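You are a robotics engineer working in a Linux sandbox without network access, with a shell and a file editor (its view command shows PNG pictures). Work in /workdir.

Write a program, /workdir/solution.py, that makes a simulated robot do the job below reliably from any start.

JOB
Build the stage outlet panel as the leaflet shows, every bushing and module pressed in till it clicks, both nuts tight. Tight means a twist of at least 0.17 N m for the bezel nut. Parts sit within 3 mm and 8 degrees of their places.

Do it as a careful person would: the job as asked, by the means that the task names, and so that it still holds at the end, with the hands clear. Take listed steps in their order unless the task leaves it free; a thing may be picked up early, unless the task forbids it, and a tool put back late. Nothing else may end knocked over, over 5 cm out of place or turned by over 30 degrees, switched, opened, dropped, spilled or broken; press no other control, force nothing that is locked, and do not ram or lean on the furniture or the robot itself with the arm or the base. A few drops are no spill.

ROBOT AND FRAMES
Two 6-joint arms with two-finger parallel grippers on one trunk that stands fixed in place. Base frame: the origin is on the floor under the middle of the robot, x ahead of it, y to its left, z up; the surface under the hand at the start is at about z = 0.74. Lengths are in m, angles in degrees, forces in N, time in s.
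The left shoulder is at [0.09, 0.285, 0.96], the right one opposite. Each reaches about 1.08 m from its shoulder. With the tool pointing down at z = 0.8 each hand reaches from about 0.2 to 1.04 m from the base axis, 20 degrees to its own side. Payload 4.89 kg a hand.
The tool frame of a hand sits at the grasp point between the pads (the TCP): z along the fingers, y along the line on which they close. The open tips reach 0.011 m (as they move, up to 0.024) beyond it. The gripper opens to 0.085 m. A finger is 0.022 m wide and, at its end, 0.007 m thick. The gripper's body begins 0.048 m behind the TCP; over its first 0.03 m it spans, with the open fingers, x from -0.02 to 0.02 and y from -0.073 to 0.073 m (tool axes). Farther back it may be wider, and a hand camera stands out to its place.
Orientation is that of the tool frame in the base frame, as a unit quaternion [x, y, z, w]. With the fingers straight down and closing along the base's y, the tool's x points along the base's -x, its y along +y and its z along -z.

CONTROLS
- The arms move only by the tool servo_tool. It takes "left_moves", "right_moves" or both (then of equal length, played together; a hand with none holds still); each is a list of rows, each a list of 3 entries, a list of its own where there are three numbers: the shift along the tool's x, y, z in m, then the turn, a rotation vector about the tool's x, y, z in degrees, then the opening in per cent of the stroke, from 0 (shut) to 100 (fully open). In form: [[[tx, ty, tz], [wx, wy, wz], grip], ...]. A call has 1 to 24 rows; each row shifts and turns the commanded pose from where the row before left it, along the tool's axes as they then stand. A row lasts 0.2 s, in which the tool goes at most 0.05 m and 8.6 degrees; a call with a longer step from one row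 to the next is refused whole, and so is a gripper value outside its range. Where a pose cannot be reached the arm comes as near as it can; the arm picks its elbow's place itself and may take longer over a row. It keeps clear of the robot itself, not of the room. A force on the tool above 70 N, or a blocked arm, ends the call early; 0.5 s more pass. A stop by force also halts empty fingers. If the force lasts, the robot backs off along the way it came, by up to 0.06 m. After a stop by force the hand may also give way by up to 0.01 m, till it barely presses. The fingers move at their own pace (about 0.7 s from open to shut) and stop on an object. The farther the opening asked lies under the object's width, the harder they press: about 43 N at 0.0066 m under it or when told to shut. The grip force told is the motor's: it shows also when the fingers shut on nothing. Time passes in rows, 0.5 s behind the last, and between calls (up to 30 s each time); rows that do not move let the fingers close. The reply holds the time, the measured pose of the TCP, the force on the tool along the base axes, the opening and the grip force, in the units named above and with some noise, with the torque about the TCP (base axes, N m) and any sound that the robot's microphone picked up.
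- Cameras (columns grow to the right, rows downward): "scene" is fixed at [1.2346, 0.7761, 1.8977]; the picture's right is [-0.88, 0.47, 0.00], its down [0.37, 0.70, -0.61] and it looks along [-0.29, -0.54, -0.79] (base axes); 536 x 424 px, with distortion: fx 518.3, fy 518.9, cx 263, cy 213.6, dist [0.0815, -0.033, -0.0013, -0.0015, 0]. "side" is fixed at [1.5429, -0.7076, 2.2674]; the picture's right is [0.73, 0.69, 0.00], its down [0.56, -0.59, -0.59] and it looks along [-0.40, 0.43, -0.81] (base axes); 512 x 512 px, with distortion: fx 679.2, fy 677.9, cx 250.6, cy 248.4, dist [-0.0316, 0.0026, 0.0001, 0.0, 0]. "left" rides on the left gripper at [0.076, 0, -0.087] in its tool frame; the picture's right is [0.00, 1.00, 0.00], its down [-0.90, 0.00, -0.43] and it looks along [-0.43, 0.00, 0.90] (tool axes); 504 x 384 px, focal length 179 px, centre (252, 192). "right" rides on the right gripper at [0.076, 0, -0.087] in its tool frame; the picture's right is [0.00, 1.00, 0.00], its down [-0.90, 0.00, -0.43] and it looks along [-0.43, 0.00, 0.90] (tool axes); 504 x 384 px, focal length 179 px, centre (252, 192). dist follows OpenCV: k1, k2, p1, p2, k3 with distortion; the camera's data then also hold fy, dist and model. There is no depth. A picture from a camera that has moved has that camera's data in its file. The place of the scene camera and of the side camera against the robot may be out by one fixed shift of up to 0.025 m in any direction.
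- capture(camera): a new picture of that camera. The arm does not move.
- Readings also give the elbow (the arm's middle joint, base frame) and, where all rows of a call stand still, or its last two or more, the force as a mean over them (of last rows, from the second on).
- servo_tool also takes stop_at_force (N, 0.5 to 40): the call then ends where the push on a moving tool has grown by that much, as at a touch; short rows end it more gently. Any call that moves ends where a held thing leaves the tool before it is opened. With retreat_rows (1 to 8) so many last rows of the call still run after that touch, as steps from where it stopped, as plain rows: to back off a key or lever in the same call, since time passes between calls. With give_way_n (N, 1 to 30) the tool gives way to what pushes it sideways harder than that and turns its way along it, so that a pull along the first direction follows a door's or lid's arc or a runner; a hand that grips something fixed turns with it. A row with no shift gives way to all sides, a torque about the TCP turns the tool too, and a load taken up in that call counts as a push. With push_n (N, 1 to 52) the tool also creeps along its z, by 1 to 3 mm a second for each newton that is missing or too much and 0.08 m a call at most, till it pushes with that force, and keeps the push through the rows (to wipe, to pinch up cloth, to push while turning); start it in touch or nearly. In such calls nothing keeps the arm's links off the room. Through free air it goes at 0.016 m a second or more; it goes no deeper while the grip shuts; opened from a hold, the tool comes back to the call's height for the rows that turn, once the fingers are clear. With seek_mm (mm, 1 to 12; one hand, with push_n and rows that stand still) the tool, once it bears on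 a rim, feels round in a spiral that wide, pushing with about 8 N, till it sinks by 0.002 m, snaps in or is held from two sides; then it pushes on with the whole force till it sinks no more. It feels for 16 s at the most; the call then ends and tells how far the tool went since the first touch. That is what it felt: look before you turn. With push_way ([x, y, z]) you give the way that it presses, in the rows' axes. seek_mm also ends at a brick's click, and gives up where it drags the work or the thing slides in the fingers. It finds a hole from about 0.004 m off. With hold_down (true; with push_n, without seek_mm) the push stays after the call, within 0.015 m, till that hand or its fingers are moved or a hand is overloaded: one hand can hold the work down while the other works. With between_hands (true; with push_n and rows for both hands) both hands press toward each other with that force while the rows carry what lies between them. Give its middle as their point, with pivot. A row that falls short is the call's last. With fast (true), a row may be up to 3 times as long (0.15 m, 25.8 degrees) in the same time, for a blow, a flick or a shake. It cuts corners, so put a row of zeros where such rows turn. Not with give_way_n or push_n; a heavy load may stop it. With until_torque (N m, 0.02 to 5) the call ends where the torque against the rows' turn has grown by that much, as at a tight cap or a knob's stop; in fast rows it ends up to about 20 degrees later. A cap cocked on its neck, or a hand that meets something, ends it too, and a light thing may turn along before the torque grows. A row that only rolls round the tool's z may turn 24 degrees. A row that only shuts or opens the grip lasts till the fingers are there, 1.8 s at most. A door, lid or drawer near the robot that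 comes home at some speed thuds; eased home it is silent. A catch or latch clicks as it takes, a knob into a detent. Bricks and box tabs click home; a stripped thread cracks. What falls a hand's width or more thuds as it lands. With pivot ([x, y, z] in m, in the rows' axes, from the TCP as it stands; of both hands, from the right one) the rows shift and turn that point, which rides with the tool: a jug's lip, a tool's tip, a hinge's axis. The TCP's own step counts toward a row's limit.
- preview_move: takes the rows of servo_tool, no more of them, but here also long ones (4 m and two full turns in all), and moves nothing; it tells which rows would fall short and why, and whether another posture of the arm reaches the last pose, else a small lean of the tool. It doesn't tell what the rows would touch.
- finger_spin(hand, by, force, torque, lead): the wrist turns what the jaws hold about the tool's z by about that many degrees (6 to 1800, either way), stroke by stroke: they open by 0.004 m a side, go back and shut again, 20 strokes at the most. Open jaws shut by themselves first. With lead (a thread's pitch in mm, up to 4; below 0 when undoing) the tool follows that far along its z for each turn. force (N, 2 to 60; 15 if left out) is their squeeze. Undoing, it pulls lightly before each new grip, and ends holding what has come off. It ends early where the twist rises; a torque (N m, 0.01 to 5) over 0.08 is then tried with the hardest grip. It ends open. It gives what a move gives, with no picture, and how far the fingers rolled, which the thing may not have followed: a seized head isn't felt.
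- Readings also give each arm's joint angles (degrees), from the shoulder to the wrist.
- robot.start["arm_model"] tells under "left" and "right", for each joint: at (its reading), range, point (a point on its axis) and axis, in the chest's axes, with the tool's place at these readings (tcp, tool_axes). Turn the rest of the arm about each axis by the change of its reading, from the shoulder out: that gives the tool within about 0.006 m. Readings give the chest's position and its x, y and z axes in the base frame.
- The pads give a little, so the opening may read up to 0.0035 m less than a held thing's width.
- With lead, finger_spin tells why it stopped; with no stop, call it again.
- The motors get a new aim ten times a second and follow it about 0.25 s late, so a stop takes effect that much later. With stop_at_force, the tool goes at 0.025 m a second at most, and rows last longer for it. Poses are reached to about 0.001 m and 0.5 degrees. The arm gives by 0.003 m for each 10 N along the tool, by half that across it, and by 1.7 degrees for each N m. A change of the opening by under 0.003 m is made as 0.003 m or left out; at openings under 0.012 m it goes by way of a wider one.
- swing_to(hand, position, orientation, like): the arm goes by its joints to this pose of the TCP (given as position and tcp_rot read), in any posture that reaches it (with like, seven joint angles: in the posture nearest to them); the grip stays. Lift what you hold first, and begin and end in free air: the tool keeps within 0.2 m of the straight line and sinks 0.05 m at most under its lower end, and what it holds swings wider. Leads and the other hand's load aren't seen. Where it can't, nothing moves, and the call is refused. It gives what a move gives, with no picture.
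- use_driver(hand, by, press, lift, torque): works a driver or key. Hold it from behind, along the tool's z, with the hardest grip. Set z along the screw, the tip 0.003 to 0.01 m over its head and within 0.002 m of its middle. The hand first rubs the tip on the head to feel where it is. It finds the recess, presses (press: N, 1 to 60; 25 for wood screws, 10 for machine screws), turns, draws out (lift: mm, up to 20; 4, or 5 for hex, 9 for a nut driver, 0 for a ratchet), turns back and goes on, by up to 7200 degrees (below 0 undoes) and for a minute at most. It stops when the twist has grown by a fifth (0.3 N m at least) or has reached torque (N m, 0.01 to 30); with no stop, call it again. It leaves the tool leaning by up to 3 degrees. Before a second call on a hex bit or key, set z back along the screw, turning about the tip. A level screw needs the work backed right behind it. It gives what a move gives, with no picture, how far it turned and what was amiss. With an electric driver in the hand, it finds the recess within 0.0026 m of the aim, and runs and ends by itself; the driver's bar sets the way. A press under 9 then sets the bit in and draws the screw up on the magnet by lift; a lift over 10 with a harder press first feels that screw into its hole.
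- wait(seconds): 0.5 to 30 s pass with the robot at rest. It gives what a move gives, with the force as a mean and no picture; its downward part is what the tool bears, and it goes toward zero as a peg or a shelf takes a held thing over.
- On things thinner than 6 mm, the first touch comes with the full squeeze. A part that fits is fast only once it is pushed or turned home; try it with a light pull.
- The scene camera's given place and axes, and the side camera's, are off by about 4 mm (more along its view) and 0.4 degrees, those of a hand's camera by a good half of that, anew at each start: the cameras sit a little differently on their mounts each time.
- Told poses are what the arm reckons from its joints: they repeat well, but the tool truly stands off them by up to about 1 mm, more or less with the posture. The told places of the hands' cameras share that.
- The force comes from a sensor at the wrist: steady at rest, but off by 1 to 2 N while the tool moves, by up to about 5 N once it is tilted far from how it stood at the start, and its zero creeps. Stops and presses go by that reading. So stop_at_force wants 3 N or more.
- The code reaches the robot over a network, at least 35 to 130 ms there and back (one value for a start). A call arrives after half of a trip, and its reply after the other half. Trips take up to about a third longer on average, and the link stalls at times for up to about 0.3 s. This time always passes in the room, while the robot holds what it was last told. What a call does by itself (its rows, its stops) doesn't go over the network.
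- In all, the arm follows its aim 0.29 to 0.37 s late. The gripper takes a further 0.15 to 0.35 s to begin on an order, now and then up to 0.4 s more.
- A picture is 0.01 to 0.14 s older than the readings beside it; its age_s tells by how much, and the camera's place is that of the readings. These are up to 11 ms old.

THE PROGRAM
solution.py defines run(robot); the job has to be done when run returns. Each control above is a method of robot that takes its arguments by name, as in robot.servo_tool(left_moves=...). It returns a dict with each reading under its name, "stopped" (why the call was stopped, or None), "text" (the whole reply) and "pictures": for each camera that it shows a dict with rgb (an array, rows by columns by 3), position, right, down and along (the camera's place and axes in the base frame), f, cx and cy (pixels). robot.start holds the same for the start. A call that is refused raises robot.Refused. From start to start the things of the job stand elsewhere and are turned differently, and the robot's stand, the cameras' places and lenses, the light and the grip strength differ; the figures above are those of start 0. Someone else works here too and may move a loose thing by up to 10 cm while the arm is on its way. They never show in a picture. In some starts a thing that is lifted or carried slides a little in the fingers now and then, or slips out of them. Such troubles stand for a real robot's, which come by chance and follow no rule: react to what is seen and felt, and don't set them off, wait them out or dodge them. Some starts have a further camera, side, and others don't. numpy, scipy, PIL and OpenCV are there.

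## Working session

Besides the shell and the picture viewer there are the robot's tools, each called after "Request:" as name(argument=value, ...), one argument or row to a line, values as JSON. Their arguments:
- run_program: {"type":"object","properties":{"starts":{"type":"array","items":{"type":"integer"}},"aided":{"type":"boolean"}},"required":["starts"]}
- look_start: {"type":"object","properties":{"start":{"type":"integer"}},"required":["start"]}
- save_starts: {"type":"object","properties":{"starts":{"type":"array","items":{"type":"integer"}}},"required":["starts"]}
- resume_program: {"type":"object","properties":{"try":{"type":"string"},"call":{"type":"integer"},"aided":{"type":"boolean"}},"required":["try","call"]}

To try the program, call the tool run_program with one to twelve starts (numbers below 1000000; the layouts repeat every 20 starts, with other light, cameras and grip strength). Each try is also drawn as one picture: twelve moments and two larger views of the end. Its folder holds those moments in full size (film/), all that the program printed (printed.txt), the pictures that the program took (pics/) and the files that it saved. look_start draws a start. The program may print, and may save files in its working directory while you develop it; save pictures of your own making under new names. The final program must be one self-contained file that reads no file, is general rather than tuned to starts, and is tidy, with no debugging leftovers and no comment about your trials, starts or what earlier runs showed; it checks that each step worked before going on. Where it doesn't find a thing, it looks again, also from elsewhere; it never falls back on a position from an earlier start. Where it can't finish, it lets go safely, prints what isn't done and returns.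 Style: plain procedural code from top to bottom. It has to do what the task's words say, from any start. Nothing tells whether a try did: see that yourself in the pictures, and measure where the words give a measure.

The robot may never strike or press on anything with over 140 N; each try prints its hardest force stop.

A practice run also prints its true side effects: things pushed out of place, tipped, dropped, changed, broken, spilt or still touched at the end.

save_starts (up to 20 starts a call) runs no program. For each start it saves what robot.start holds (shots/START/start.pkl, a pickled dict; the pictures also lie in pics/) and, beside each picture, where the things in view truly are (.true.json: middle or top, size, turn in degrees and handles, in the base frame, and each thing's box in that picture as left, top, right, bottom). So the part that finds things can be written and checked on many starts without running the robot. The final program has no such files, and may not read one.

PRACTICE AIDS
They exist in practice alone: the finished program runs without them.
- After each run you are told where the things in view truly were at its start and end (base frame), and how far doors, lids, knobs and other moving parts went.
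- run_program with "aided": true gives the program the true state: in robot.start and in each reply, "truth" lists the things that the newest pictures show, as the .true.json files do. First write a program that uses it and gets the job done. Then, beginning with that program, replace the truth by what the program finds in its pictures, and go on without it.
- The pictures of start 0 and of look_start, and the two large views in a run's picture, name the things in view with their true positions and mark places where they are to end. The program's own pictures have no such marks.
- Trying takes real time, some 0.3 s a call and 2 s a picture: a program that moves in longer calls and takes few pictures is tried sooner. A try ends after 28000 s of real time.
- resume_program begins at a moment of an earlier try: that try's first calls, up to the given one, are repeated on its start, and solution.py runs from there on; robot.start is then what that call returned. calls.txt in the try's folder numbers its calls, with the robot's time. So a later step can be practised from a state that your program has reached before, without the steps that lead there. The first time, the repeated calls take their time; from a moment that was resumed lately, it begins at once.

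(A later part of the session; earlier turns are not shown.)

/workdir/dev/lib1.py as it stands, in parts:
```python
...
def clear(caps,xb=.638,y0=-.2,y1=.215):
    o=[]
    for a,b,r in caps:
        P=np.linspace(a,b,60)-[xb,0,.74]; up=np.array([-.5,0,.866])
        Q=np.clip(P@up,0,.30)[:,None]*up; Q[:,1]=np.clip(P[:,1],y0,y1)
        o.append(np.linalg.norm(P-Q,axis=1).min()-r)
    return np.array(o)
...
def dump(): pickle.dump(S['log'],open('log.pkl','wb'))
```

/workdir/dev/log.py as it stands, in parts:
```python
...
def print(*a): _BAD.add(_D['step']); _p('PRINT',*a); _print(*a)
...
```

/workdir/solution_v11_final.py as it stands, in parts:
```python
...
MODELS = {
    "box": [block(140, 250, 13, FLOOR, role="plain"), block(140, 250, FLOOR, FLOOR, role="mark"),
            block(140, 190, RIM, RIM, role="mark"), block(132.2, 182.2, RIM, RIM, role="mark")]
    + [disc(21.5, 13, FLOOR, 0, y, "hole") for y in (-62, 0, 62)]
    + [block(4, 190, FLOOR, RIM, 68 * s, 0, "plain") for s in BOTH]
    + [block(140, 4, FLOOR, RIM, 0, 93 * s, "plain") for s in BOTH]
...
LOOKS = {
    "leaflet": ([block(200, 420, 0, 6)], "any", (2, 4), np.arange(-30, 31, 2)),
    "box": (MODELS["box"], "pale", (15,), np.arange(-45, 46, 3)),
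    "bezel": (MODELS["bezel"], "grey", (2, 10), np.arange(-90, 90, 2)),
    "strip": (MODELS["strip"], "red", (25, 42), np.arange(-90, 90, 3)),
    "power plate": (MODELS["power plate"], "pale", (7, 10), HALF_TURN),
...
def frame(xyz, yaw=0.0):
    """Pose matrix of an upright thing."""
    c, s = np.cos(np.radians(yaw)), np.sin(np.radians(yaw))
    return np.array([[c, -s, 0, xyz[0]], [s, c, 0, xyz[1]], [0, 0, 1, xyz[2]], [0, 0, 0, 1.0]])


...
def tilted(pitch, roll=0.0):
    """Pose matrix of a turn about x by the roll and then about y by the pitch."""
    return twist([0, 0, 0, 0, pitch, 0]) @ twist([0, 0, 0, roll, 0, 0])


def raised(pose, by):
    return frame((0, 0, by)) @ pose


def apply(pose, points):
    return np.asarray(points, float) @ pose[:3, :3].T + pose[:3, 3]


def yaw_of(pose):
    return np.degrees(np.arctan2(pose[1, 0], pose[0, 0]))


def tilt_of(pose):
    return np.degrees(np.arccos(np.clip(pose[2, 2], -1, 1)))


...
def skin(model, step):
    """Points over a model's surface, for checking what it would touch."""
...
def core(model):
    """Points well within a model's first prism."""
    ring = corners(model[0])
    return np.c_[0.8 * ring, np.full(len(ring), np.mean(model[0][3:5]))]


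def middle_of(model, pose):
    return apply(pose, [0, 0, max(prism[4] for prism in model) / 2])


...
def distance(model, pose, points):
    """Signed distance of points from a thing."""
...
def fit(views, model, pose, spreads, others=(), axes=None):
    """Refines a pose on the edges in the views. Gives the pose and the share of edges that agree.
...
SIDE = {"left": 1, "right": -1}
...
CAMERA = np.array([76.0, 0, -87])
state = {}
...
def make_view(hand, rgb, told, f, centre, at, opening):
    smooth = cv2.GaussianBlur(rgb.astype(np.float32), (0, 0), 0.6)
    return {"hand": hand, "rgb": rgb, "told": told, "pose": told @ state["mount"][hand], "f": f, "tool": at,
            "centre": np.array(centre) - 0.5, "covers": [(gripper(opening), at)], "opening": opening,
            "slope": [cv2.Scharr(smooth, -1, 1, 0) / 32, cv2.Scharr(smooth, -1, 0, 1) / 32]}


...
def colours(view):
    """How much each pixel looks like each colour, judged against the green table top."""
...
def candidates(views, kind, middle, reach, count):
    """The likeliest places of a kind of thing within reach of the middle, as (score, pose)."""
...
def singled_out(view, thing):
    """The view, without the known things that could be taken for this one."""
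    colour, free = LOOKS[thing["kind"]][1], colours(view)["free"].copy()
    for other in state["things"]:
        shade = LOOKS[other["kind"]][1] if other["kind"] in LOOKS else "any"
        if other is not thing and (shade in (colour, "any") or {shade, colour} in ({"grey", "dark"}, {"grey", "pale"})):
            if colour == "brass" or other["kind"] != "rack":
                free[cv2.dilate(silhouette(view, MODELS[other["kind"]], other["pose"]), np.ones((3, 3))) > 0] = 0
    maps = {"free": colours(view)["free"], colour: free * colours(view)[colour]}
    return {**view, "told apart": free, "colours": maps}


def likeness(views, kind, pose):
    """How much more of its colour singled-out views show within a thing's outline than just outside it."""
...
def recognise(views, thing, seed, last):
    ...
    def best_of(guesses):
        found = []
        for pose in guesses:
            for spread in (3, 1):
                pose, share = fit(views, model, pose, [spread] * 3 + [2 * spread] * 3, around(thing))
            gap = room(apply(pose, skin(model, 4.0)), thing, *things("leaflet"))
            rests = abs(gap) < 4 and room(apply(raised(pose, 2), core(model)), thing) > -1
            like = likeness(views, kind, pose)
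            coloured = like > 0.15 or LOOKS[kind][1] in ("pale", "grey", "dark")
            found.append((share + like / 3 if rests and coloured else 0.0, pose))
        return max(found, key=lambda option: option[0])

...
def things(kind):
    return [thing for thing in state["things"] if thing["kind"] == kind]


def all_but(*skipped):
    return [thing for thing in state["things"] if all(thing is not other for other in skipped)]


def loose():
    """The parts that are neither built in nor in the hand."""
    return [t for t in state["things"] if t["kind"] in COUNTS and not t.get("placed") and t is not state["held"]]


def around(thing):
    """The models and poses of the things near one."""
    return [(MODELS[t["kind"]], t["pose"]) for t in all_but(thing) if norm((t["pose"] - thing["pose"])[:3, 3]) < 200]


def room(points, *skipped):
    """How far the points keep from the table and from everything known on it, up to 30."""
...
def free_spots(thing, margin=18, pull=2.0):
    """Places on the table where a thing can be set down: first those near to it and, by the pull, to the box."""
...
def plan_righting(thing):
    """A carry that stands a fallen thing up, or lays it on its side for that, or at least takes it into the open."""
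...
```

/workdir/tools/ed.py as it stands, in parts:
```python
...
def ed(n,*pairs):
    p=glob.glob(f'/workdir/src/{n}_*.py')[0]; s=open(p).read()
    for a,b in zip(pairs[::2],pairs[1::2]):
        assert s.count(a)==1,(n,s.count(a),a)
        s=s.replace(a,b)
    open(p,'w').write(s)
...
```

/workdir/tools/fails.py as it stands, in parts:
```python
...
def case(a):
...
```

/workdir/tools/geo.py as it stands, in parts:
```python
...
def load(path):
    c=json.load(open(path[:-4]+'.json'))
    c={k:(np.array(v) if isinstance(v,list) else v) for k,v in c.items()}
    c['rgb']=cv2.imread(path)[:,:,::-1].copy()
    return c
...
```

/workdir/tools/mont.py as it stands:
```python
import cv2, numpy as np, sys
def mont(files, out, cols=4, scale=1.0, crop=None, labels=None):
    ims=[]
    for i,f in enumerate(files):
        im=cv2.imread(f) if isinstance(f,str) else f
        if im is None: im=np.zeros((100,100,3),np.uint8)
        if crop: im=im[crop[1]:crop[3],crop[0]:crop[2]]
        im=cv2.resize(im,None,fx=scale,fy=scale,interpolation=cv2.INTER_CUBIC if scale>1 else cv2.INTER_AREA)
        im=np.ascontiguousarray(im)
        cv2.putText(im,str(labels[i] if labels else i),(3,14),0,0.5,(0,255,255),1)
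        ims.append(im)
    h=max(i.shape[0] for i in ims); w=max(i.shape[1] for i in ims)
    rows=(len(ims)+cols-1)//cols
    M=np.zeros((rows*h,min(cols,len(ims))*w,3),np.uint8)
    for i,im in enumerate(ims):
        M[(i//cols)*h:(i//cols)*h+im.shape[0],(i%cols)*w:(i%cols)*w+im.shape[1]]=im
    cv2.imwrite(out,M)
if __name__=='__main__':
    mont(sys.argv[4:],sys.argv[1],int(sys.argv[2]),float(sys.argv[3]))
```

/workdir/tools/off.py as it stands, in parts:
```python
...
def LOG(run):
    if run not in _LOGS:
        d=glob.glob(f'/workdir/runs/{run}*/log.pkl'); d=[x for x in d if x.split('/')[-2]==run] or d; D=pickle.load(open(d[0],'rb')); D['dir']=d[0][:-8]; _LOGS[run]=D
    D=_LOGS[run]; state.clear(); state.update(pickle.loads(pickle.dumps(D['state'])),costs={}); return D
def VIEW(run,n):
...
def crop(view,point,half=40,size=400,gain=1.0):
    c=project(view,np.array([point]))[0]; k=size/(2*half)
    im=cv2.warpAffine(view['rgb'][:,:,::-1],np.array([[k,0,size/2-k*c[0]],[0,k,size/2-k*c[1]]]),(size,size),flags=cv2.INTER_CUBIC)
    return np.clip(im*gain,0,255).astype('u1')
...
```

View /workdir/v/panel.png

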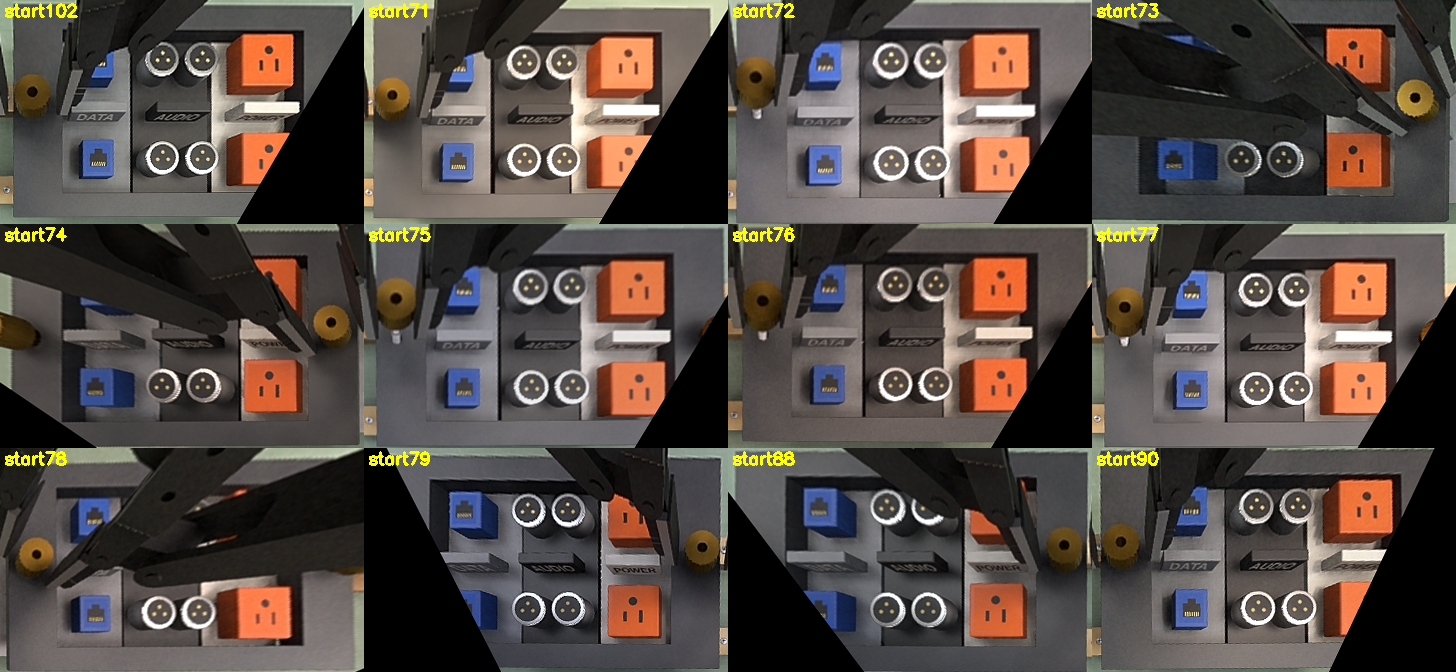

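```bash
cd /workdir && timeout 500 python3 tools/fails.py 046_start50:7; cat tools/st.sh; grep -n "FAILED\|^step\|== " runs/046_start42/printed.txt | tail -12 | cut -c1-200
```

```text
046_start50:7 [537, 539, 541] seed [920. 220. 739.] 2 true [([0.921, 0.22, 0.751], 91.0, 0)] got [921. 222. 749.] 171 0.75 was 0.75 like 0.57 28s
#!/bin/bash
# st.sh RUN STEP [width]
d=/workdir/runs/$1; [ -d $d ] || d=$(ls -d /workdir/runs/$1* | head -1)
awk -v s="$2" '/^=== step/{p=($3==s)} /^Traceback/{p=0} p' $d/log.txt | sed -E 's/ +/ /g; s/\[ /[/g; s/ \]/]/g; s/TRUE-est/TE/; s/; the commanded pose[a-z ,'"'"']*//' | cut -c1-${3:-230}
```

View /workdir/v/a.png

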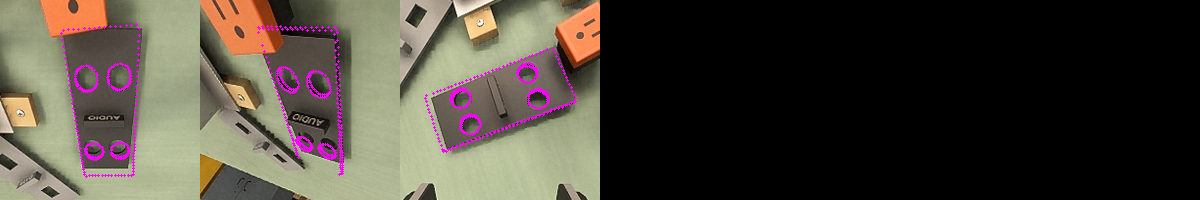

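```bash
cd /workdir && cat > /tmp/a.py <<'E'
__name__='x'
exec(open('/workdir/tools/fails.py').read())
vs,t,r,ts=case('046_start50:7'); m=MODELS[t['kind']]; sv=[singled_out(v,t) for v in vs]
pose=frame((921,220,740),1)
for s in (3,1): pose,share=fit(sv,m,pose,[s]*3+[2*s]*3,around(t))
print(pose[:3,3],tilt_of(pose),share,likeness(sv,t['kind'],pose))
pts=apply(pose,skin(m,4.0)); print(room(pts,t,*things('leaflet')), room(apply(raised(pose,2),core(m)),t))
for o in all_but(t):
    d=distance(MODELS[o['kind']],o['pose'],pts).min()
    if d<5: print(o['kind'],middle_of(MODELS[o['kind']],o['pose']),yaw_of(o['pose']),d,o.get('astray'))
print([(x['name'],x['centre'],x['yaw']) for x in vs[0]['truth'] if 'power m' in x['name'] or 'data f' in x['name']])
E
python3 /tmp/a.py; grep -n "=== step\|FAILED" runs/046_start42/log.txt | tail -8
```

```text
[921.58 220.31 739.25] 0.7093246665369877 0.8717277486910995 0.68217542610707
-4.138199416554233 8.551493376497774
power module [840.23 202.56 755.71] 11.25206674050193 -4.138199416554233 None
[('data faceplate', [1.01, 0.117, 0.751], 126.0), ('power module', [0.832, 0.202, 0.756], 99.0), ('power module', [0.691, 0.157, 0.756], 51.0)]
1516:=== step 13 data module at call 795 real 1544s
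1603:=== step 14 data module at call 845 real 1618s
1688:=== step 15 power module at call 894 real 1681s
1789:=== step 16 power module at call 958 real 1774s
1893:=== step 17 bezel at call 1029 real 1889s
2100:=== step 18 nut at call 1096 real 2092s
2209:=== step 19 nut at call 1161 real 2288s
3450:FAILED nut
```

```bash
cd /workdir && bash tools/st.sh 046_start42 19 170 | grep -v "^ *[0-9]* *\(move\|look\|travel\)" | awk '{k=$1" "$2; print}' | head -60
```

```text
=== step 19 nut at call 1161 real 2288s
PLAN nut at [1078.1 -299.3 740.2] y0.0 t0.0 cost inf None last True (0.2s)
DRAG nut
 #1163 t2581.8 travel r [570. -352.6 885.7 105.6 20.1 56.8] e[-1.4 1.4 0.2] F[0.6 -1.1 -3.5] T[0.4, 0.01, 0.17] op 45.1/0.0 
 #1164 t2585.1 slide_leaflet r [570.7 -293.3 884.9 105.6 20.1 56.8] e[-0.7 0.7 -0.6] F[0.5 -1.7 -3.6] T[0.45, -0.04, 0.18] op 45.1/0.1 
 #1165 t2587.1 slide_leaflet r [570.8 -293.4 885.4 105.7 20.2 56.9] e[-0.6 0.6 -0.1] F[1. -1.1 -2.1] T[0.43, -0.11, 0.12] op 2.7/36.7 
 #1166 t2595.1 slide_leaflet r [571. -124.4 885. 105.8 20. 56.3] e[-0.4 -0.4 -0.5] F[-0.7 -2. -3.6] T[0.13, -0.16, 0.06] op 3.2/36.3 
 #1167 t2596.8 slide_leaflet r [571. -124.5 884.9 105.6 20. 56.7] e[-0.4 -0.5 -0.6] F[-0.1 -1.4 -3.8] T[0.46, -0.09, 0.08] op 44.8/0.0 
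 #1168 t2599.1 slide_leaflet r [570.9 -183.7 884.3 105.6 20. 56.7] e[-0.5 0.3 -1.2] F[0.3 -1.3 -3.5] T[0.42, -0.02, 0.13] op 44.8/0.0 
PLAN nut at [1078.1 -299.3 740.2] y0.0 t0.0 cost 6.1 right last False (14.9s) w22 [1070. -300.6 771.1 9. 30.6 4.8] [718. -48.4 771.1 107.8 -9.5 29.5]
 #1170 t2621.9 travel r [1073.3 -300.4 869. 8.9 30.6 4.7] e[-0.5 -0.4 -0.2] F[-0.8 -0.9 -1.1] T[0.07, -0.14, 0.14] op 32.1/0.1 
 fit/locate nut [1171] [1079. -299.2 740.2] y9.0 t0.0 d[0.9 -0. 0. 0. 0. 0.] q0.98
 #1172 t2624.4 travel r [1070.8 -301.1 787.4 8.9 30.6 4.7] e[-0.1 -0.7 0.4] F[-0.7 -0.3 -1.4] T[0.02, -0.15, 0.14] op 32.1/0.1 
 fit/locate nut [1173] [1077.9 -299.4 740.1] y9.0 t0.0 d[-1.2 -0.1 -0.1 0. 0. 0.] q0.92
 fit/locate nut [1171, 1173] [1079.1 -299.2 739.8] y9.0 t0.0 d[1.2 0. -0.3 0. 0. 0.] q0.95
 #1174 t2625.5 pick r [1070.9 -301.1 786.5 8.9 30.6 4.7] e[-0. -0.6 -0.2] F[-0.6 -0.5 -1.4] T[0.04, -0.14, 0.17] op 32.1/0.1 
 #1175 t2627.2 pick r [1071. -301.3 770.9 8.9 30.6 4.7] e[0.1 -0.8 0.2] F[-0.9 -0.5 -1.7] T[0.05, -0.17, 0.16] op 32.1/0.1 
 #1176 t2629.5 pick r [1071. -301.3 771. 8.9 30.6 4.7] e[0.1 -0.8 0.3] F[-0.7 -0.4 -1.9] T[0.04, -0.16, 0.15] op 21.3/40.1 
 #1177 t2631.0 pick r [1071.1 -301.1 780.3 8.9 30.6 4.7] e[0.2 -0.6 -0.4] F[-0.6 -0.1 -2.2] T[-0.02, -0.18, 0.1] op 21.3/40.2 
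 fit/check_hold nut [1178] [1079.1 -300. 749.1] y9.0 t0.2 d[-0.2 -0.1 -0. -0. 0.2 -0.] q0.83
PRINT Trying again: the nut slipped out of the fingers.
 #1180 t2637.9 free_hand r [870.2 -238.4 821.7 34. 20.6 11.2] e[-0.3 0.3 0.3] F[-0.4 -0.7 -1.6] T[0.1, -0.11, 0.09] op 13.2/0.0 
SEARCH nut from [874.5 -237.6 769.4] y33.4 t7.9 at n1180
 #1181 t2640.8 travel r [860.6 -237.8 925.9 0. 20. 0.] e[-0.2 -0.2 0.3] F[-0.8 -0.4 -0.7] T[0.02, -0.11, 0.1] op 85.3/0.2 
 #1183 t2643.5 travel r [808.4 -315. 891.7 0. 40. 28.] e[-0. 0.1 -0.4] F[-0.1 -1.1 -2.9] T[0.19, -0.21, 0.22] op 85.3/0.0 
 #1185 t2646.4 travel r [919.6 -313.8 901.2 0.2 0.1 28.] e[0.4 0.3 0.1] F[0.1 -0.2 -1.6] T[0.08, 0.08, 0.03] op 85.3/0.0 
 #1187 t2650.3 travel r [943.3 -105.4 879.1 -0.2 19.8 0.1] e[-0. 0.3 0.3] F[-0.8 -0.7 -1.] T[0.07, -0.14, 0.13] op 85.3/0.0 
 #1189 t2653.0 travel r [922.3 -132.6 884.4 0.1 39.9 28.1] e[-0.1 -0.3 0.1] F[-0.4 -0.8 -3.1] T[0.19, -0.26, 0.18] op 85.3/0.0 
 #1191 t2656.3 travel r [922.4 -79. 884.3 0.3 40.1 -27.8] e[-0. 0.2 -0.] F[-1.5 -2.5 0.3] T[0.22, -0.1, 0.45] op 85.3/0.1 
 fit/best_of nut [1188, 1190, 1192] [897.4 -61.5 820.8] y0.0 t36.3 d[2.9 2.3 -0.6 0.1 -1.7 0.] q0.56
 fit/best_of nut [1188, 1190, 1192] [897.8 -61. 820.5] y0.0 t36.5 d[0.4 0.4 -0. 0. 0.1 0.] q0.53
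 fit/best_of nut [1188, 1190, 1192] [899.3 -72.2 816.6] y0.0 t59.4 d[-0.7 -1. -0.1 -0.1 1.4 0.] q0.43
 fit/best_of nut [1188, 1190, 1192] [899. -72.8 816.7] y-0.0 t59.9 d[-0.3 -0.6 -0.1 -0.5 0.5 -0.] q0.39
 fit/best_of nut [1188, 1190, 1192] [901.6 -72.8 817.6] y0.0 t37.3 d[0.9 -1.6 0.5 -0.1 -9.7 -0.] q0.58
 fit/best_of nut [1188, 1190, 1192] [901.6 -72.9 817.6] y0.0 t37.2 d[-0.1 -0. 0. -0. -0.1 0.] q0.58
 fit/best_of nut [1188, 1190, 1192] [917.7 -71.5 821.4] y-11.8 t146.6 d[1.7 -0.9 0.6 -3.1 4.7 0.] q0.41
 fit/best_of nut [1188, 1190, 1192] [917.8 -71.3 821.3] y-11.8 t146.6 d[0.1 -0.2 0.1 -0.2 0.1 -0.] q0.40
 fit/best_of nut [1188, 1190, 1192] [893.5 -76.8 820.8] y90.3 t100.8 d[2.8 2.4 0.1 1.3 -5.2 -0.] q0.35
 fit/best_of nut [1188, 1190, 1192] [893.6 -76.8 820.6] y90.4 t100.5 d[0.2 0.2 0. 0. -0.3 -0.] q0.35
 fit/best_of nut [1188, 1190, 1192] [906.4 -70.1 802.1] y-19.1 t40.2 d[1.4 -0.4 0.3 -11.4 -8. -0.1] q0.47
 fit/best_of nut [1188, 1190, 1192] [906.6 -70.2 802.1] y-18.9 t39.4 d[0.1 -0. 0.1 -0.2 -0.9 0.] q0.44
 fit/best_of nut [1188, 1190, 1192] [906.7 -74.1 840.1] y11.6 t146.4 d[1. -0.5 0.3 6.8 5. 0.] q0.50
 fit/best_of nut [1188, 1190, 1192] [906.7 -74. 840.1] y11.6 t146.6 d[0. -0.1 -0. 0.1 0.2 -0.] q0.46
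 fit/best_of nut [1188, 1190, 1192] [902.5 -69.3 814.1] y-17.2 t59.4 d[-0.4 0.4 1.3 -2.7 1.3 -0.] q0.41
 fit/best_of nut [1188, 1190, 1192] [902.8 -69.4 814.] y-17.2 t59.0 d[0.2 -0.1 0.3 -1.2 -0.4 -0.] q0.42
RECOG nut [1188, 1190, 1192] seed [900.1 -105.7 755.8] y-0.2 t0.0 -> [897.8 -61. 820.5] y0.0 t36.5 score 0.00 (2.5s)
 #1193 t2661.8 travel r [873.6 -105.5 878.4 -0. 19.9 0.1] e[0.3 -0. -0.4] F[-0.7 0.2 -0.9] T[-0.06, -0.12, 0.08] op 85.3/0.1 
 #1195 t2664.5 travel r [851.9 -131.6 883.9 -0.1 40.1 27.6] e[-0.5 0.4 -0.4] F[-0.5 -0.8 -3.1] T[0.2, -0.27, 0.18] op 85.3/0.1 
 #1197 t2667.4 travel r [890.5 -123.7 856. -0.2 0.1 28.] e[0.2 0.2 0.] F[0.4 0. -1.5] T[0.05, 0.11, 0.04] op 85.3/0.1 
 fit/best_of nut [1194, 1196, 1198] [863.1 -111.5 812.5] y0.0 t0.0 d[0. 0. 0. 0. 0. 0.] q0.00
 fit/best_of nut [1194, 1196, 1198] [863.1 -111.5 812.5] y0.0 t0.0 d[0. 0. 0. 0. 0. 0.] q0.00
 fit/best_of nut [1194, 1196, 1198] [866.1 -110. 830.5] y180.0 t180.0 d[0. 0. 0. 0. 0. 0.] q0.00
 fit/best_of nut [1194, 1196, 1198] [866.1 -110. 830.5] y180.0 t180.0 d[0. 0. 0. 0. 0. 0.] q0.00
 fit/best_of nut [1194, 1196, 1198] [862.6 -112.4 826.4] y-155.9 t144.6 d[-0.7 -0.8 -0.2 0.3 2.6 -0.] q0.54
 fit/best_of nut [1194, 1196, 1198] [863. -111.7 826.3] y-156.0 t145.3 d[-0.4 0.5 0.4 -0.1 0.7 0.] q0.61
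 fit/best_of nut [1194, 1196, 1198] [864.1 -111.6 827.] y-140.0 t160.0 d[-0. 0. -0. 0. -0. 0.] q0.00
 fit/best_of nut [1194, 1196, 1198] [864.1 -111.6 827.] y-140.0 t160.0 d[-0. 0. -0. 0. -0. 0.] q0.00
 fit/best_of nut [1194, 1196, 1198] [868. -109.4 812.1] y-160.0 t21.3 d[0.8 0.1 -0.6 -0.1 1.3 -0.] q0.70
 fit/best_of nut [1194, 1196, 1198] [868.4 -109. 811.4] y-160.0 t20.7 d[-0.2 -0.2 -0.8 -0.1 -0.6 -0.] q0.53
 fit/best_of nut [1194, 1196, 1198] [862.9 -110.2 829.7] y-180.0 t161.9 d[-0.7 -0.2 0.6 -0.4 1.9 -0.] q0.60
```

```bash
cd /workdir && bash tools/st.sh 046_start42 19 150 | grep -i "trying\|FAILED" | uniq -c | head -30; ls runs/046_start42/film
```

```text
      1 PRINT Trying again: the nut slipped out of the fingers.
      6 PRINT Trying again: the nut is not where it was.
      1 FAILED nut
00_0s.png
01_91s.png
02_178s.png
03_382s.png
04_744s.png
05_1028s.png
06_1444s.png
07_1782s.png
08_2443s.png
09_3337s.png
10_3713s.png
11_4270s.png
```

```bash
cd /workdir && bash tools/st.sh 046_start42 19 150 | grep "^RECOG\|^SEARCH\|^PLAN\|locate" | awk '!/score 0.00/' | sed -n 5,32p
```

```text
 fit/locate nut [1171, 1173] [1079.1 -299.2 739.8] y9.0 t0.0 d[1.2 0. -0.3 0. 0. 0.] q0.95
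SEARCH nut from [874.5 -237.6 769.4] y33.4 t7.9 at n1180
PLAN nut at [874.5 -237.6 769.4] y33.4 t7.9 cost 1.0 right last False (8.3s) w22 [877.1 -234.6 797.9 48.5 -5.3 -5.9] [745.5 -40.6 768.9 -0.2 0. 0.]
 fit/locate nut [1302] [875.7 -238.2 769.4] y48.5 t7.9 d[0.4 -1.4 0.1 -0. 0. 0.] q0.30
SEARCH nut from [874.5 -237.6 769.4] y48.5 t7.9 at n1303
PLAN nut at [874.5 -237.6 769.4] y48.5 t7.9 cost 1.0 right last False (8.9s) w22 [877.1 -234.6 797.9 48.5 -5.3 -5.9] [745.5 -40.6 768.9 -0.2 0. 0.]
 fit/locate nut [1425] [875.2 -237.2 769.4] y48.5 t7.9 d[0.7 -0.3 0.1 -0. 0. 0.] q0.34
SEARCH nut from [874.5 -237.6 769.4] y48.5 t7.9 at n1426
PLAN nut at [874.5 -237.6 769.4] y48.5 t7.9 cost 1.0 right last False (8.9s) w22 [877.1 -234.6 797.9 48.5 -5.3 -5.9] [745.5 -40.6 768.9 -0.2 0. 0.]
 fit/locate nut [1548] [875.5 -239.1 769.4] y48.5 t7.9 d[-0.5 -1.8 -0.1 -0. 0. 0.] q0.20
SEARCH nut from [874.5 -237.6 769.4] y48.5 t7.9 at n1549
PLAN nut at [874.5 -237.6 769.4] y48.5 t7.9 cost 1.0 right last False (9.5s) w22 [877.1 -234.6 797.9 48.5 -5.3 -5.9] [745.5 -40.6 768.9 -0.2 0. 0.]
 fit/locate nut [1671] [875.1 -238.1 769.4] y48.5 t7.9 d[0. -0.9 0. -0. 0. 0.] q0.19
SEARCH nut from [874.5 -237.6 769.4] y48.5 t7.9 at n1672
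PLAN nut at [874.5 -237.6 769.4] y48.5 t7.9 cost 1.0 right last False (9.8s) w22 [877.1 -234.6 797.9 48.5 -5.3 -5.9] [745.5 -40.6 768.9 -0.2 0. 0.]
 fit/locate nut [1794] [875.6 -239.1 769.4] y48.5 t7.9 d[-0.4 -1.9 -0.1 -0. 0. 0.] q0.23
SEARCH nut from [874.5 -237.6 769.4] y48.5 t7.9 at n1795
PLAN nut at [874.5 -237.6 769.4] y48.5 t7.9 cost 1.0 right last False (9.6s) w22 [877.1 -234.6 797.9 48.5 -5.3 -5.9] [745.5 -40.6 768.9 -0.2 0. 0.]
 fit/locate nut [1917] [875. -237.8 769.4] y48.5 t7.9 d[0.2 -0.6 0. -0. 0. 0.] q0.22
SEARCH nut from [874.5 -237.6 769.4] y48.5 t7.9 at n1918
```

View /workdir/runs/046_start42/film/11_4270s.png

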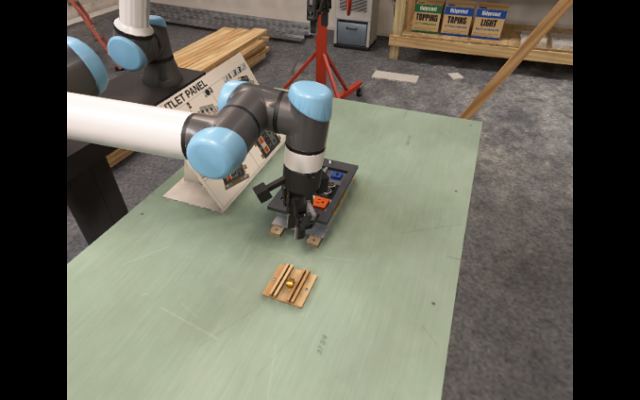

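```bash
cd /workdir && cat > /tmp/a.py <<'E'
exec(open('/workdir/tools/off.py').read())
run='046_start42'; D=LOG(run)
rack=things('rack')[0]['pose']; print(rack[:3,3],yaw_of(rack))
c=[(norm(v['told'][:3,3]-rack[:3,3]),v['n']) for v in D['views'] if v['n']>1180 and v['n']<1430 and (apply(inv(v['told']),rack[:3,3])[2]>0.75*norm(v['told'][:3,3]-rack[:3,3]))]
c.sort(); print([(round(a),b) for a,b in c[:10]])
rows=[]
for _,n in c[:6]:
    v=VIEW(run,n); b=colours(v)['brass']
    rows.append(np.vstack([crop(v,rack[:3,3],80,260),crop({**v,'rgb':np.uint8(np.dstack([b*255]*3))},rack[:3,3],80,260)]))
cv2.imwrite('/workdir/v/a.png',np.hstack(rows))
E
python3 /tmp/a.py
```

```text
[ 915.17 -275.56  740.16] -90.04979656300914
[(186, 1302), (186, 1425), (200, 1242), (201, 1365), (249, 1363), (249, 1240), (252, 1244), (252, 1367), (261, 1186), (261, 1309)]
```

View /workdir/v/a.png

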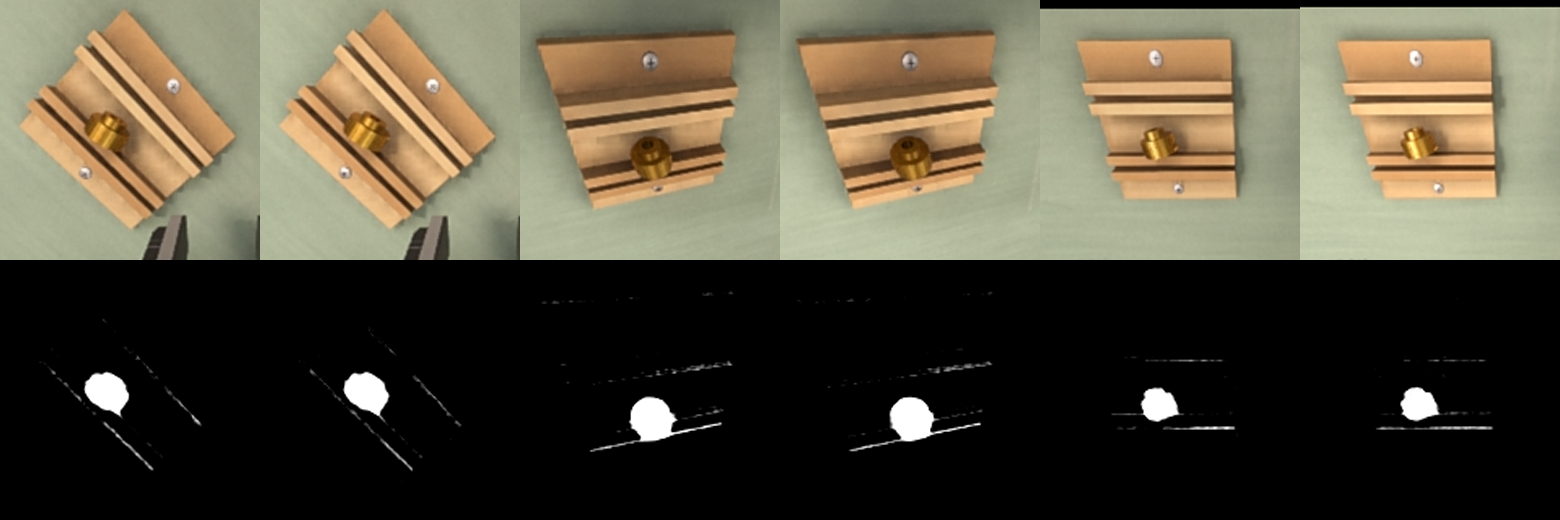

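```bash
cd /workdir && cat > /tmp/b.py <<'E'
exec(open('/workdir/tools/off.py').read())
CAM=np.eye(4); CAM[:3,:3]=np.c_[[0,1,0],[-0.9,0,-0.43],[-0.43,0,0.9]]; CAM[:3,3]=CAMERA
def pv(p,op=85):
    j=json.load(open(p[:-3]+'json')); T=frame(np.array(j['position'])*1000); T[:3,:3]=np.c_[j['right'],j['down'],j['along']]
    return make_view('right',cv2.imread(p)[...,::-1].copy(),T,j['f'],(j['cx'],j['cy']),T@inv(CAM),op)
out=[]; ims=[]
for d in sorted(glob.glob('runs/037_*')+glob.glob('runs/041_*')+glob.glob('runs/047_*')):
    state.clear(); state.update(mount={h:np.eye(4) for h in SIDE},things=[],table=740.0); state['table colour']={}
    ps=sorted(glob.glob(d+'/pics/*right.png'),key=lambda p:int(p.split('/')[-1].split('_')[0]))
    ps=[p for p in ps if '/000_' not in p][:11]
    vs=[pv(p) for p in ps]; [colours(v) for v in vs]
    vs=vs[7:10]
    a=max(candidates(vs,'nut',(915,-275,740+z),(55,45),1)[0][0] for z in (0,16))
    b=candidates(vs,'nut',(950,-400,740),(200,200),2)
    out.append((round(float(a),2),d[-6:],[round(float(x[0]),2) for x in b]))
    v=vs[0]; ims.append((a,np.vstack([crop(v,[915,-275,740],70,200),crop({**v,'rgb':np.uint8(np.dstack([colours(v)['brass']*255]*3))},[915,-275,740],70,200)])))
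print(sorted(out,reverse=True)[:14])
ims.sort(key=lambda x:-x[0]); cv2.imwrite('v/a.png',np.hstack([x[1] for x in ims[:7]]))
E
python3 /tmp/b.py
```

```text
[(0.87, 'tart52', [0.83, 0.37]), (0.82, 'tart63', [0.92, 0.83]), (0.79, 'tart72', [0.86, 0.34]), (0.53, 'tart64', [0.9, 0.89]), (0.1, 'tart67', [0.91, 0.81]), (0.0, 'tart90', [0.93, 0.91]), (0.0, 'tart88', [0.93, 0.75]), (0.0, 'tart82', [0.93, 0.92]), (0.0, 'tart79', [0.91, 0.9]), (0.0, 'tart78', [0.91, 0.89]), (0.0, 'tart77', [0.91, 0.8]), (0.0, 'tart76', [0.92, 0.88]), (0.0, 'tart75', [0.93, 0.92]), (0.0, 'tart74', [0.94, 0.9])]
```

View /workdir/v/a.png

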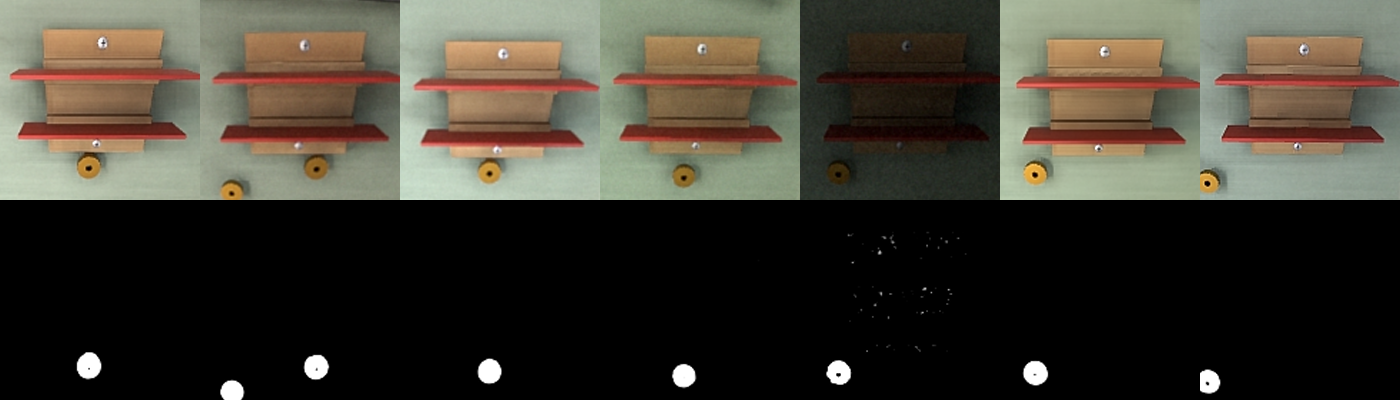

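```bash
cd /workdir && bash tools/st.sh 046_start48 3 190 | grep "^RECOG\|^SEARCH\|^PLAN\|^PRINT\|^DRAG\|pull" | awk '!/score 0.00/' | head -36; cat tools/ed.py
```

```text
PLAN bushing at [853.3 -6.7 773.9] y-99.9 t179.0 cost inf None last False (2.9s)
DRAG bushing
 #183 t389.8 pull r [858.4 -1. 794.2 45.1 7.2 7.2] e[0. 0. 0.] F[-0.3 -0.5 2.3] T[-0.02, 0.01, -0.01] op 49.6/0.3 stopped in row 13 (right hand): the force on the tool changed by as much as 
 #184 t391.7 pull r [858.5 -1.2 793.5 45.1 6.9 6.8] e[0.1 -0.2 -0.7] F[0.3 -0.1 0.] T[0.03, 0.03, 0.02] op 0.0/40.7 
 #185 t393.4 pull r [871.2 5.5 794.5 45.1 6.5 6.4] e[-0.3 -0.8 -1.] F[0.2 -0.5 0.1] T[0.06, 0.01, 0.02] op 0.0/40.7 
 #186 t395.3 pull r [871.2 5.5 794.6 45.1 6.6 6.5] e[-0.3 -0.8 -0.9] F[0.1 -0.5 -0.2] T[0.06, 0.0, 0.02] op 50.8/0.0 
 #187 t397.2 pull r [870.9 6. 829.5 45.1 6.6 6.5] e[-0.3 0.5 -0.1] F[0. 0.1 -0.9] T[0.0, -0.03, -0.02] op 50.8/0.1 
SEARCH bushing from [853.3 -6.7 773.9] y-99.9 t179.0 at n187
RECOG bushing [199, 201, 203] seed [897.3 -16.7 755.4] y0.0 t0.0 -> [901.8 -20.4 773.4] y-180.0 t178.6 score 1.00 (3.3s) TE [-0.6 1.5 0.6] yaw -249.0 tilt 180
PLAN bushing at [901.8 -20.4 773.4] y-180.0 t178.6 cost inf None last False (2.0s)
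DRAG bushing
 #205 t449.2 pull r [904.4 -20.9 782.7 -0.2 19.7 -0.] e[-0.2 -0.4 -0.] F[0.5 -0.5 0.6] T[0.07, 0.07, 0.05] op 50.5/0.0 
 #206 t450.9 pull r [904.5 -21.1 782.9 -0.1 19.8 -0.1] e[-0.1 -0.6 0.2] F[1. -0.5 2.6] T[0.06, 0.06, 0.02] op 29.3/50.9 
 #207 t454.0 pull r [861.3 3.9 784.6 -0.1 19.8 -0.1] e[0.1 0. -0.3] F[0.4 -0.7 0.4] T[0.11, 0.06, 0.03] op 29.3/51.0 
 #208 t455.5 pull r [861.4 3.8 784.5 -0.1 19.8 -0.1] e[0.2 -0.1 -0.4] F[0.5 -0.7 0.2] T[0.11, 0.06, 0.04] op 49.9/0.0 
 #209 t457.4 pull r [861.5 3.8 819.1 -0.1 19.8 -0.1] e[0.1 0. -0.4] F[0.3 -1.1 -0.1] T[0.14, 0.02, 0.04] op 49.9/0.0 
SEARCH bushing from [901.8 -20.4 773.4] y-180.0 t178.6 at n209
RECOG bushing [217, 219, 221] seed [855.8 1.6 755.4] y0.0 t0.0 -> [858.7 3.7 773.] y99.8 t177.7 score 1.07 (2.8s) TE [-0.4 0.7 1.] yaw -251.0 tilt 180
PLAN bushing at [858.7 3.7 773.] y99.8 t177.7 cost inf None last False (2.5s)
DRAG bushing
 #226 t503.2 pull l [863.2 -1.3 780.9 -45.1 7.1 -6.9] e[-0.2 0.5 -0.2] F[0.7 0. -0.2] T[-0.02, 0.12, 0.0] op 50.5/0.1 
 #227 t504.9 pull l [863.2 -1.3 781.1 -45.1 7. -7.] e[-0.2 0.5 -0.] F[0.6 0.1 -0.1] T[-0.03, 0.12, 0.01] op 29.6/51.0 
 #228 t506.6 pull l [855.8 -13.4 783.2 -45.1 7.1 -6.9] e[0.1 0.9 0.1] F[1. 0.9 -0.8] T[-0.13, 0.18, -0.03] op 29.6/50.6 
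 #229 t508.3 pull l [855.8 -13.4 783.2 -45.1 7.1 -6.9] e[0.1 0.9 0.1] F[0.9 0.7 -0.7] T[-0.1, 0.16, -0.02] op 50.5/0.2 
 #230 t510.2 pull l [855.7 -13.3 817.6 -45.1 7.1 -6.9] e[-0.1 0.1 -0.6] F[0.3 0.3 -0.9] T[-0.06, 0.07, -0.02] op 50.5/0.1 
SEARCH bushing from [858.7 3.7 773.] y99.8 t177.7 at n230
RECOG bushing [238, 240, 242] seed [848.7 -4.3 755.4] y0.0 t0.0 -> [850.2 -8.1 773.8] y-99.8 t178.6 score 1.09 (3.4s)
PLAN bushing at [850.2 -8.1 773.8] y-99.8 t178.6 cost inf None last False (2.9s)
DRAG bushing
 #247 t557.8 pull r [856.3 -3.5 782.5 29.7 8.7 4.8] e[0. 0.7 0.3] F[0.5 -0.5 0.5] T[0.09, 0.08, 0.03] op 49.9/0.0 
 #248 t559.5 pull r [856.7 -3.8 782.7 29.9 8.4 5.] e[0.4 0.4 0.5] F[0.3 -0.5 0.] T[0.11, 0.03, 0.02] op 29.3/51.1 
 #249 t561.3 pull r [869.5 4.1 785.3 29.9 8.4 5.] e[-0.2 0.4 0.6] F[-0.2 -0.8 0.] T[0.11, -0.04, 0.01] op 29.3/50.5 
 #250 t562.8 pull r [869.5 4.1 785.4 29.9 8.4 5.] e[-0.2 0.4 0.7] F[0. -0.7 0.] T[0.09, -0.03, 0.01] op 49.9/0.0 
 #251 t564.7 pull r [869.5 4.2 821.1 29.9 8.4 5.] e[0. 0.1 0.7] F[0. -0.5 -0.5] T[0.08, -0.03, 0.01] op 49.9/0.0 
SEARCH bushing from [850.2 -8.1 773.8] y-99.8 t178.6 at n251
RECOG bushing [259, 261, 263] seed [860.2 -4.1 755.4] y0.0 t0.0 -> [863.3 0.7 772.7] y-59.6 t177.8 score 1.11 (3.4s)
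import glob
def ed(n,*pairs):
    p=glob.glob(f'/workdir/src/{n}_*.py')[0]; s=open(p).read()
    for a,b in zip(pairs[::2],pairs[1::2]):
        assert s.count(a)==1,(n,s.count(a),a)
        s=s.replace(a,b)
    open(p,'w').write(s)
def cut(n,start,end,new):
    p=glob.glob(f'/workdir/src/{n}_*.py')[0]; s=open(p).read(); i=s.index(start); j=s.index(end,i)
    open(p,'w').write(s[:i]+new+s[j:])
```

```bash
cd /workdir && cat > /tmp/c.py <<'E'
exec(open('/workdir/tools/off.py').read())
v=VIEW('046_start48',221); t=min(things('bushing'),key=lambda b:norm(b['pose'][:2,3]-(880,-10)))
t['pose']=frame((858.7,3.7,774),99.8)@tilted(177.7); t['astray']=False; state['held']=None
print([(b['pose'][:3,3],b.get('placed')) for b in things('bushing')])
for m in (90,75,60,45): print(m,[s.round() for s in free_spots(t,m,0.5)[:4]])
c=plan_righting(t); print(c['cost'])
E
python3 /tmp/c.py
```

```text
[(array([864.58,  61.61, 747.72]), True), (array([858.7,   3.7, 774. ]), None), (array([865.41, -61.69, 747.06]), True)]
90 []
75 [array([865., 559.]), array([895., 559.]), array([ 865., -561.]), array([ 835., -561.])]
60 [array([865., 559.]), array([895., 559.]), array([ 865., -561.]), array([ 835., -561.])]
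45 [array([715.,  -1.]), array([715., -41.]), array([ 715., -121.]), array([715., 359.])]
inf
```

```bash
cd /workdir && cat > /tmp/e.py <<'E'
exec(open('/workdir/tools/ed.py').read())
ed(50,'''        shade = LOOKS[other["kind"]][1] if other["kind"] in LOOKS else "any"
''','''        shade = LOOKS[other["kind"]][1] if other["kind"] in LOOKS else "wood"
''','''            if colour == "brass" or other["kind"] != "rack":
                free[cv2''','''            free[cv2''',
'''            gap = room(apply(pose, skin(model, 4.0)), thing, *things("leaflet"))
            rests = abs(gap) < 4 and room(apply(raised(pose, 2), core(model)), thing) > -1
''','''            # It has to touch something. It may overlap a loose part a little, which it may have knocked aside.
            points, skipped = apply(pose, skin(model, 4.0)), [thing] + things("leaflet")
            rests = (room(points, *skipped) < 4 and room(points, *skipped, *loose()) > -4
                     and room(apply(raised(pose, 2), core(model)), thing) > -1)
''')
E
python3 /tmp/e.py
cat > /tmp/d.py <<'E'
exec(open('/workdir/tools/off.py').read())
seen={}
for f in sorted(glob.glob('runs/0[34]*/log.pkl'),reverse=True):
    lay=int(f.split('start')[1].split('/')[0].split('_')[0])%20
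    if lay in seen: continue
    try: D=pickle.load(open(f,'rb'))
    except Exception as e: continue
    if 1 in D['snaps'] and 6 in D['snaps']: seen[lay]=(f,D['snaps'][1][1],D['snaps'][6][1])
pickle.dump(seen,open('/tmp/lay.pkl','wb'))
for lay,(f,a,b) in sorted(seen.items()):
    state.clear(); state.update(pickle.loads(a),costs={}); t=things('bushing')[0]
    r=[len(free_spots(t,m,0.5)) for m in (90,70,45)]
    state.clear(); state.update(pickle.loads(b),costs={}); t=things('power plate')[0]
    print(lay,f[5:17],r,[len(free_spots(t,m,0.5)) for m in (60,40)])
E
python3 /tmp/d.py
```

```text
0 030_start40/ [8, 14, 20] [12, 16]
1 030_start41/ [2, 6, 16] [4, 10]
2 046_start42/ [6, 10, 15] [8, 14]
3 045_start3/l [6, 11, 18] [10, 14]
4 033_start44/ [5, 11, 18] [10, 13]
5 033_start45/ [7, 13, 20] [12, 15]
6 033_start46/ [14, 16, 20] [14, 20]
7 034_start7/l [7, 13, 20] [10, 15]
8 046_start48/ [0, 8, 15] [8, 10]
9 045_start9/l [2, 7, 15] [4, 10]
10 046_start50/ [7, 9, 19] [9, 15]
11 034_start11/ [10, 13, 20] [11, 18]
15 034_start15/ [7, 15, 20] [12, 15]
```

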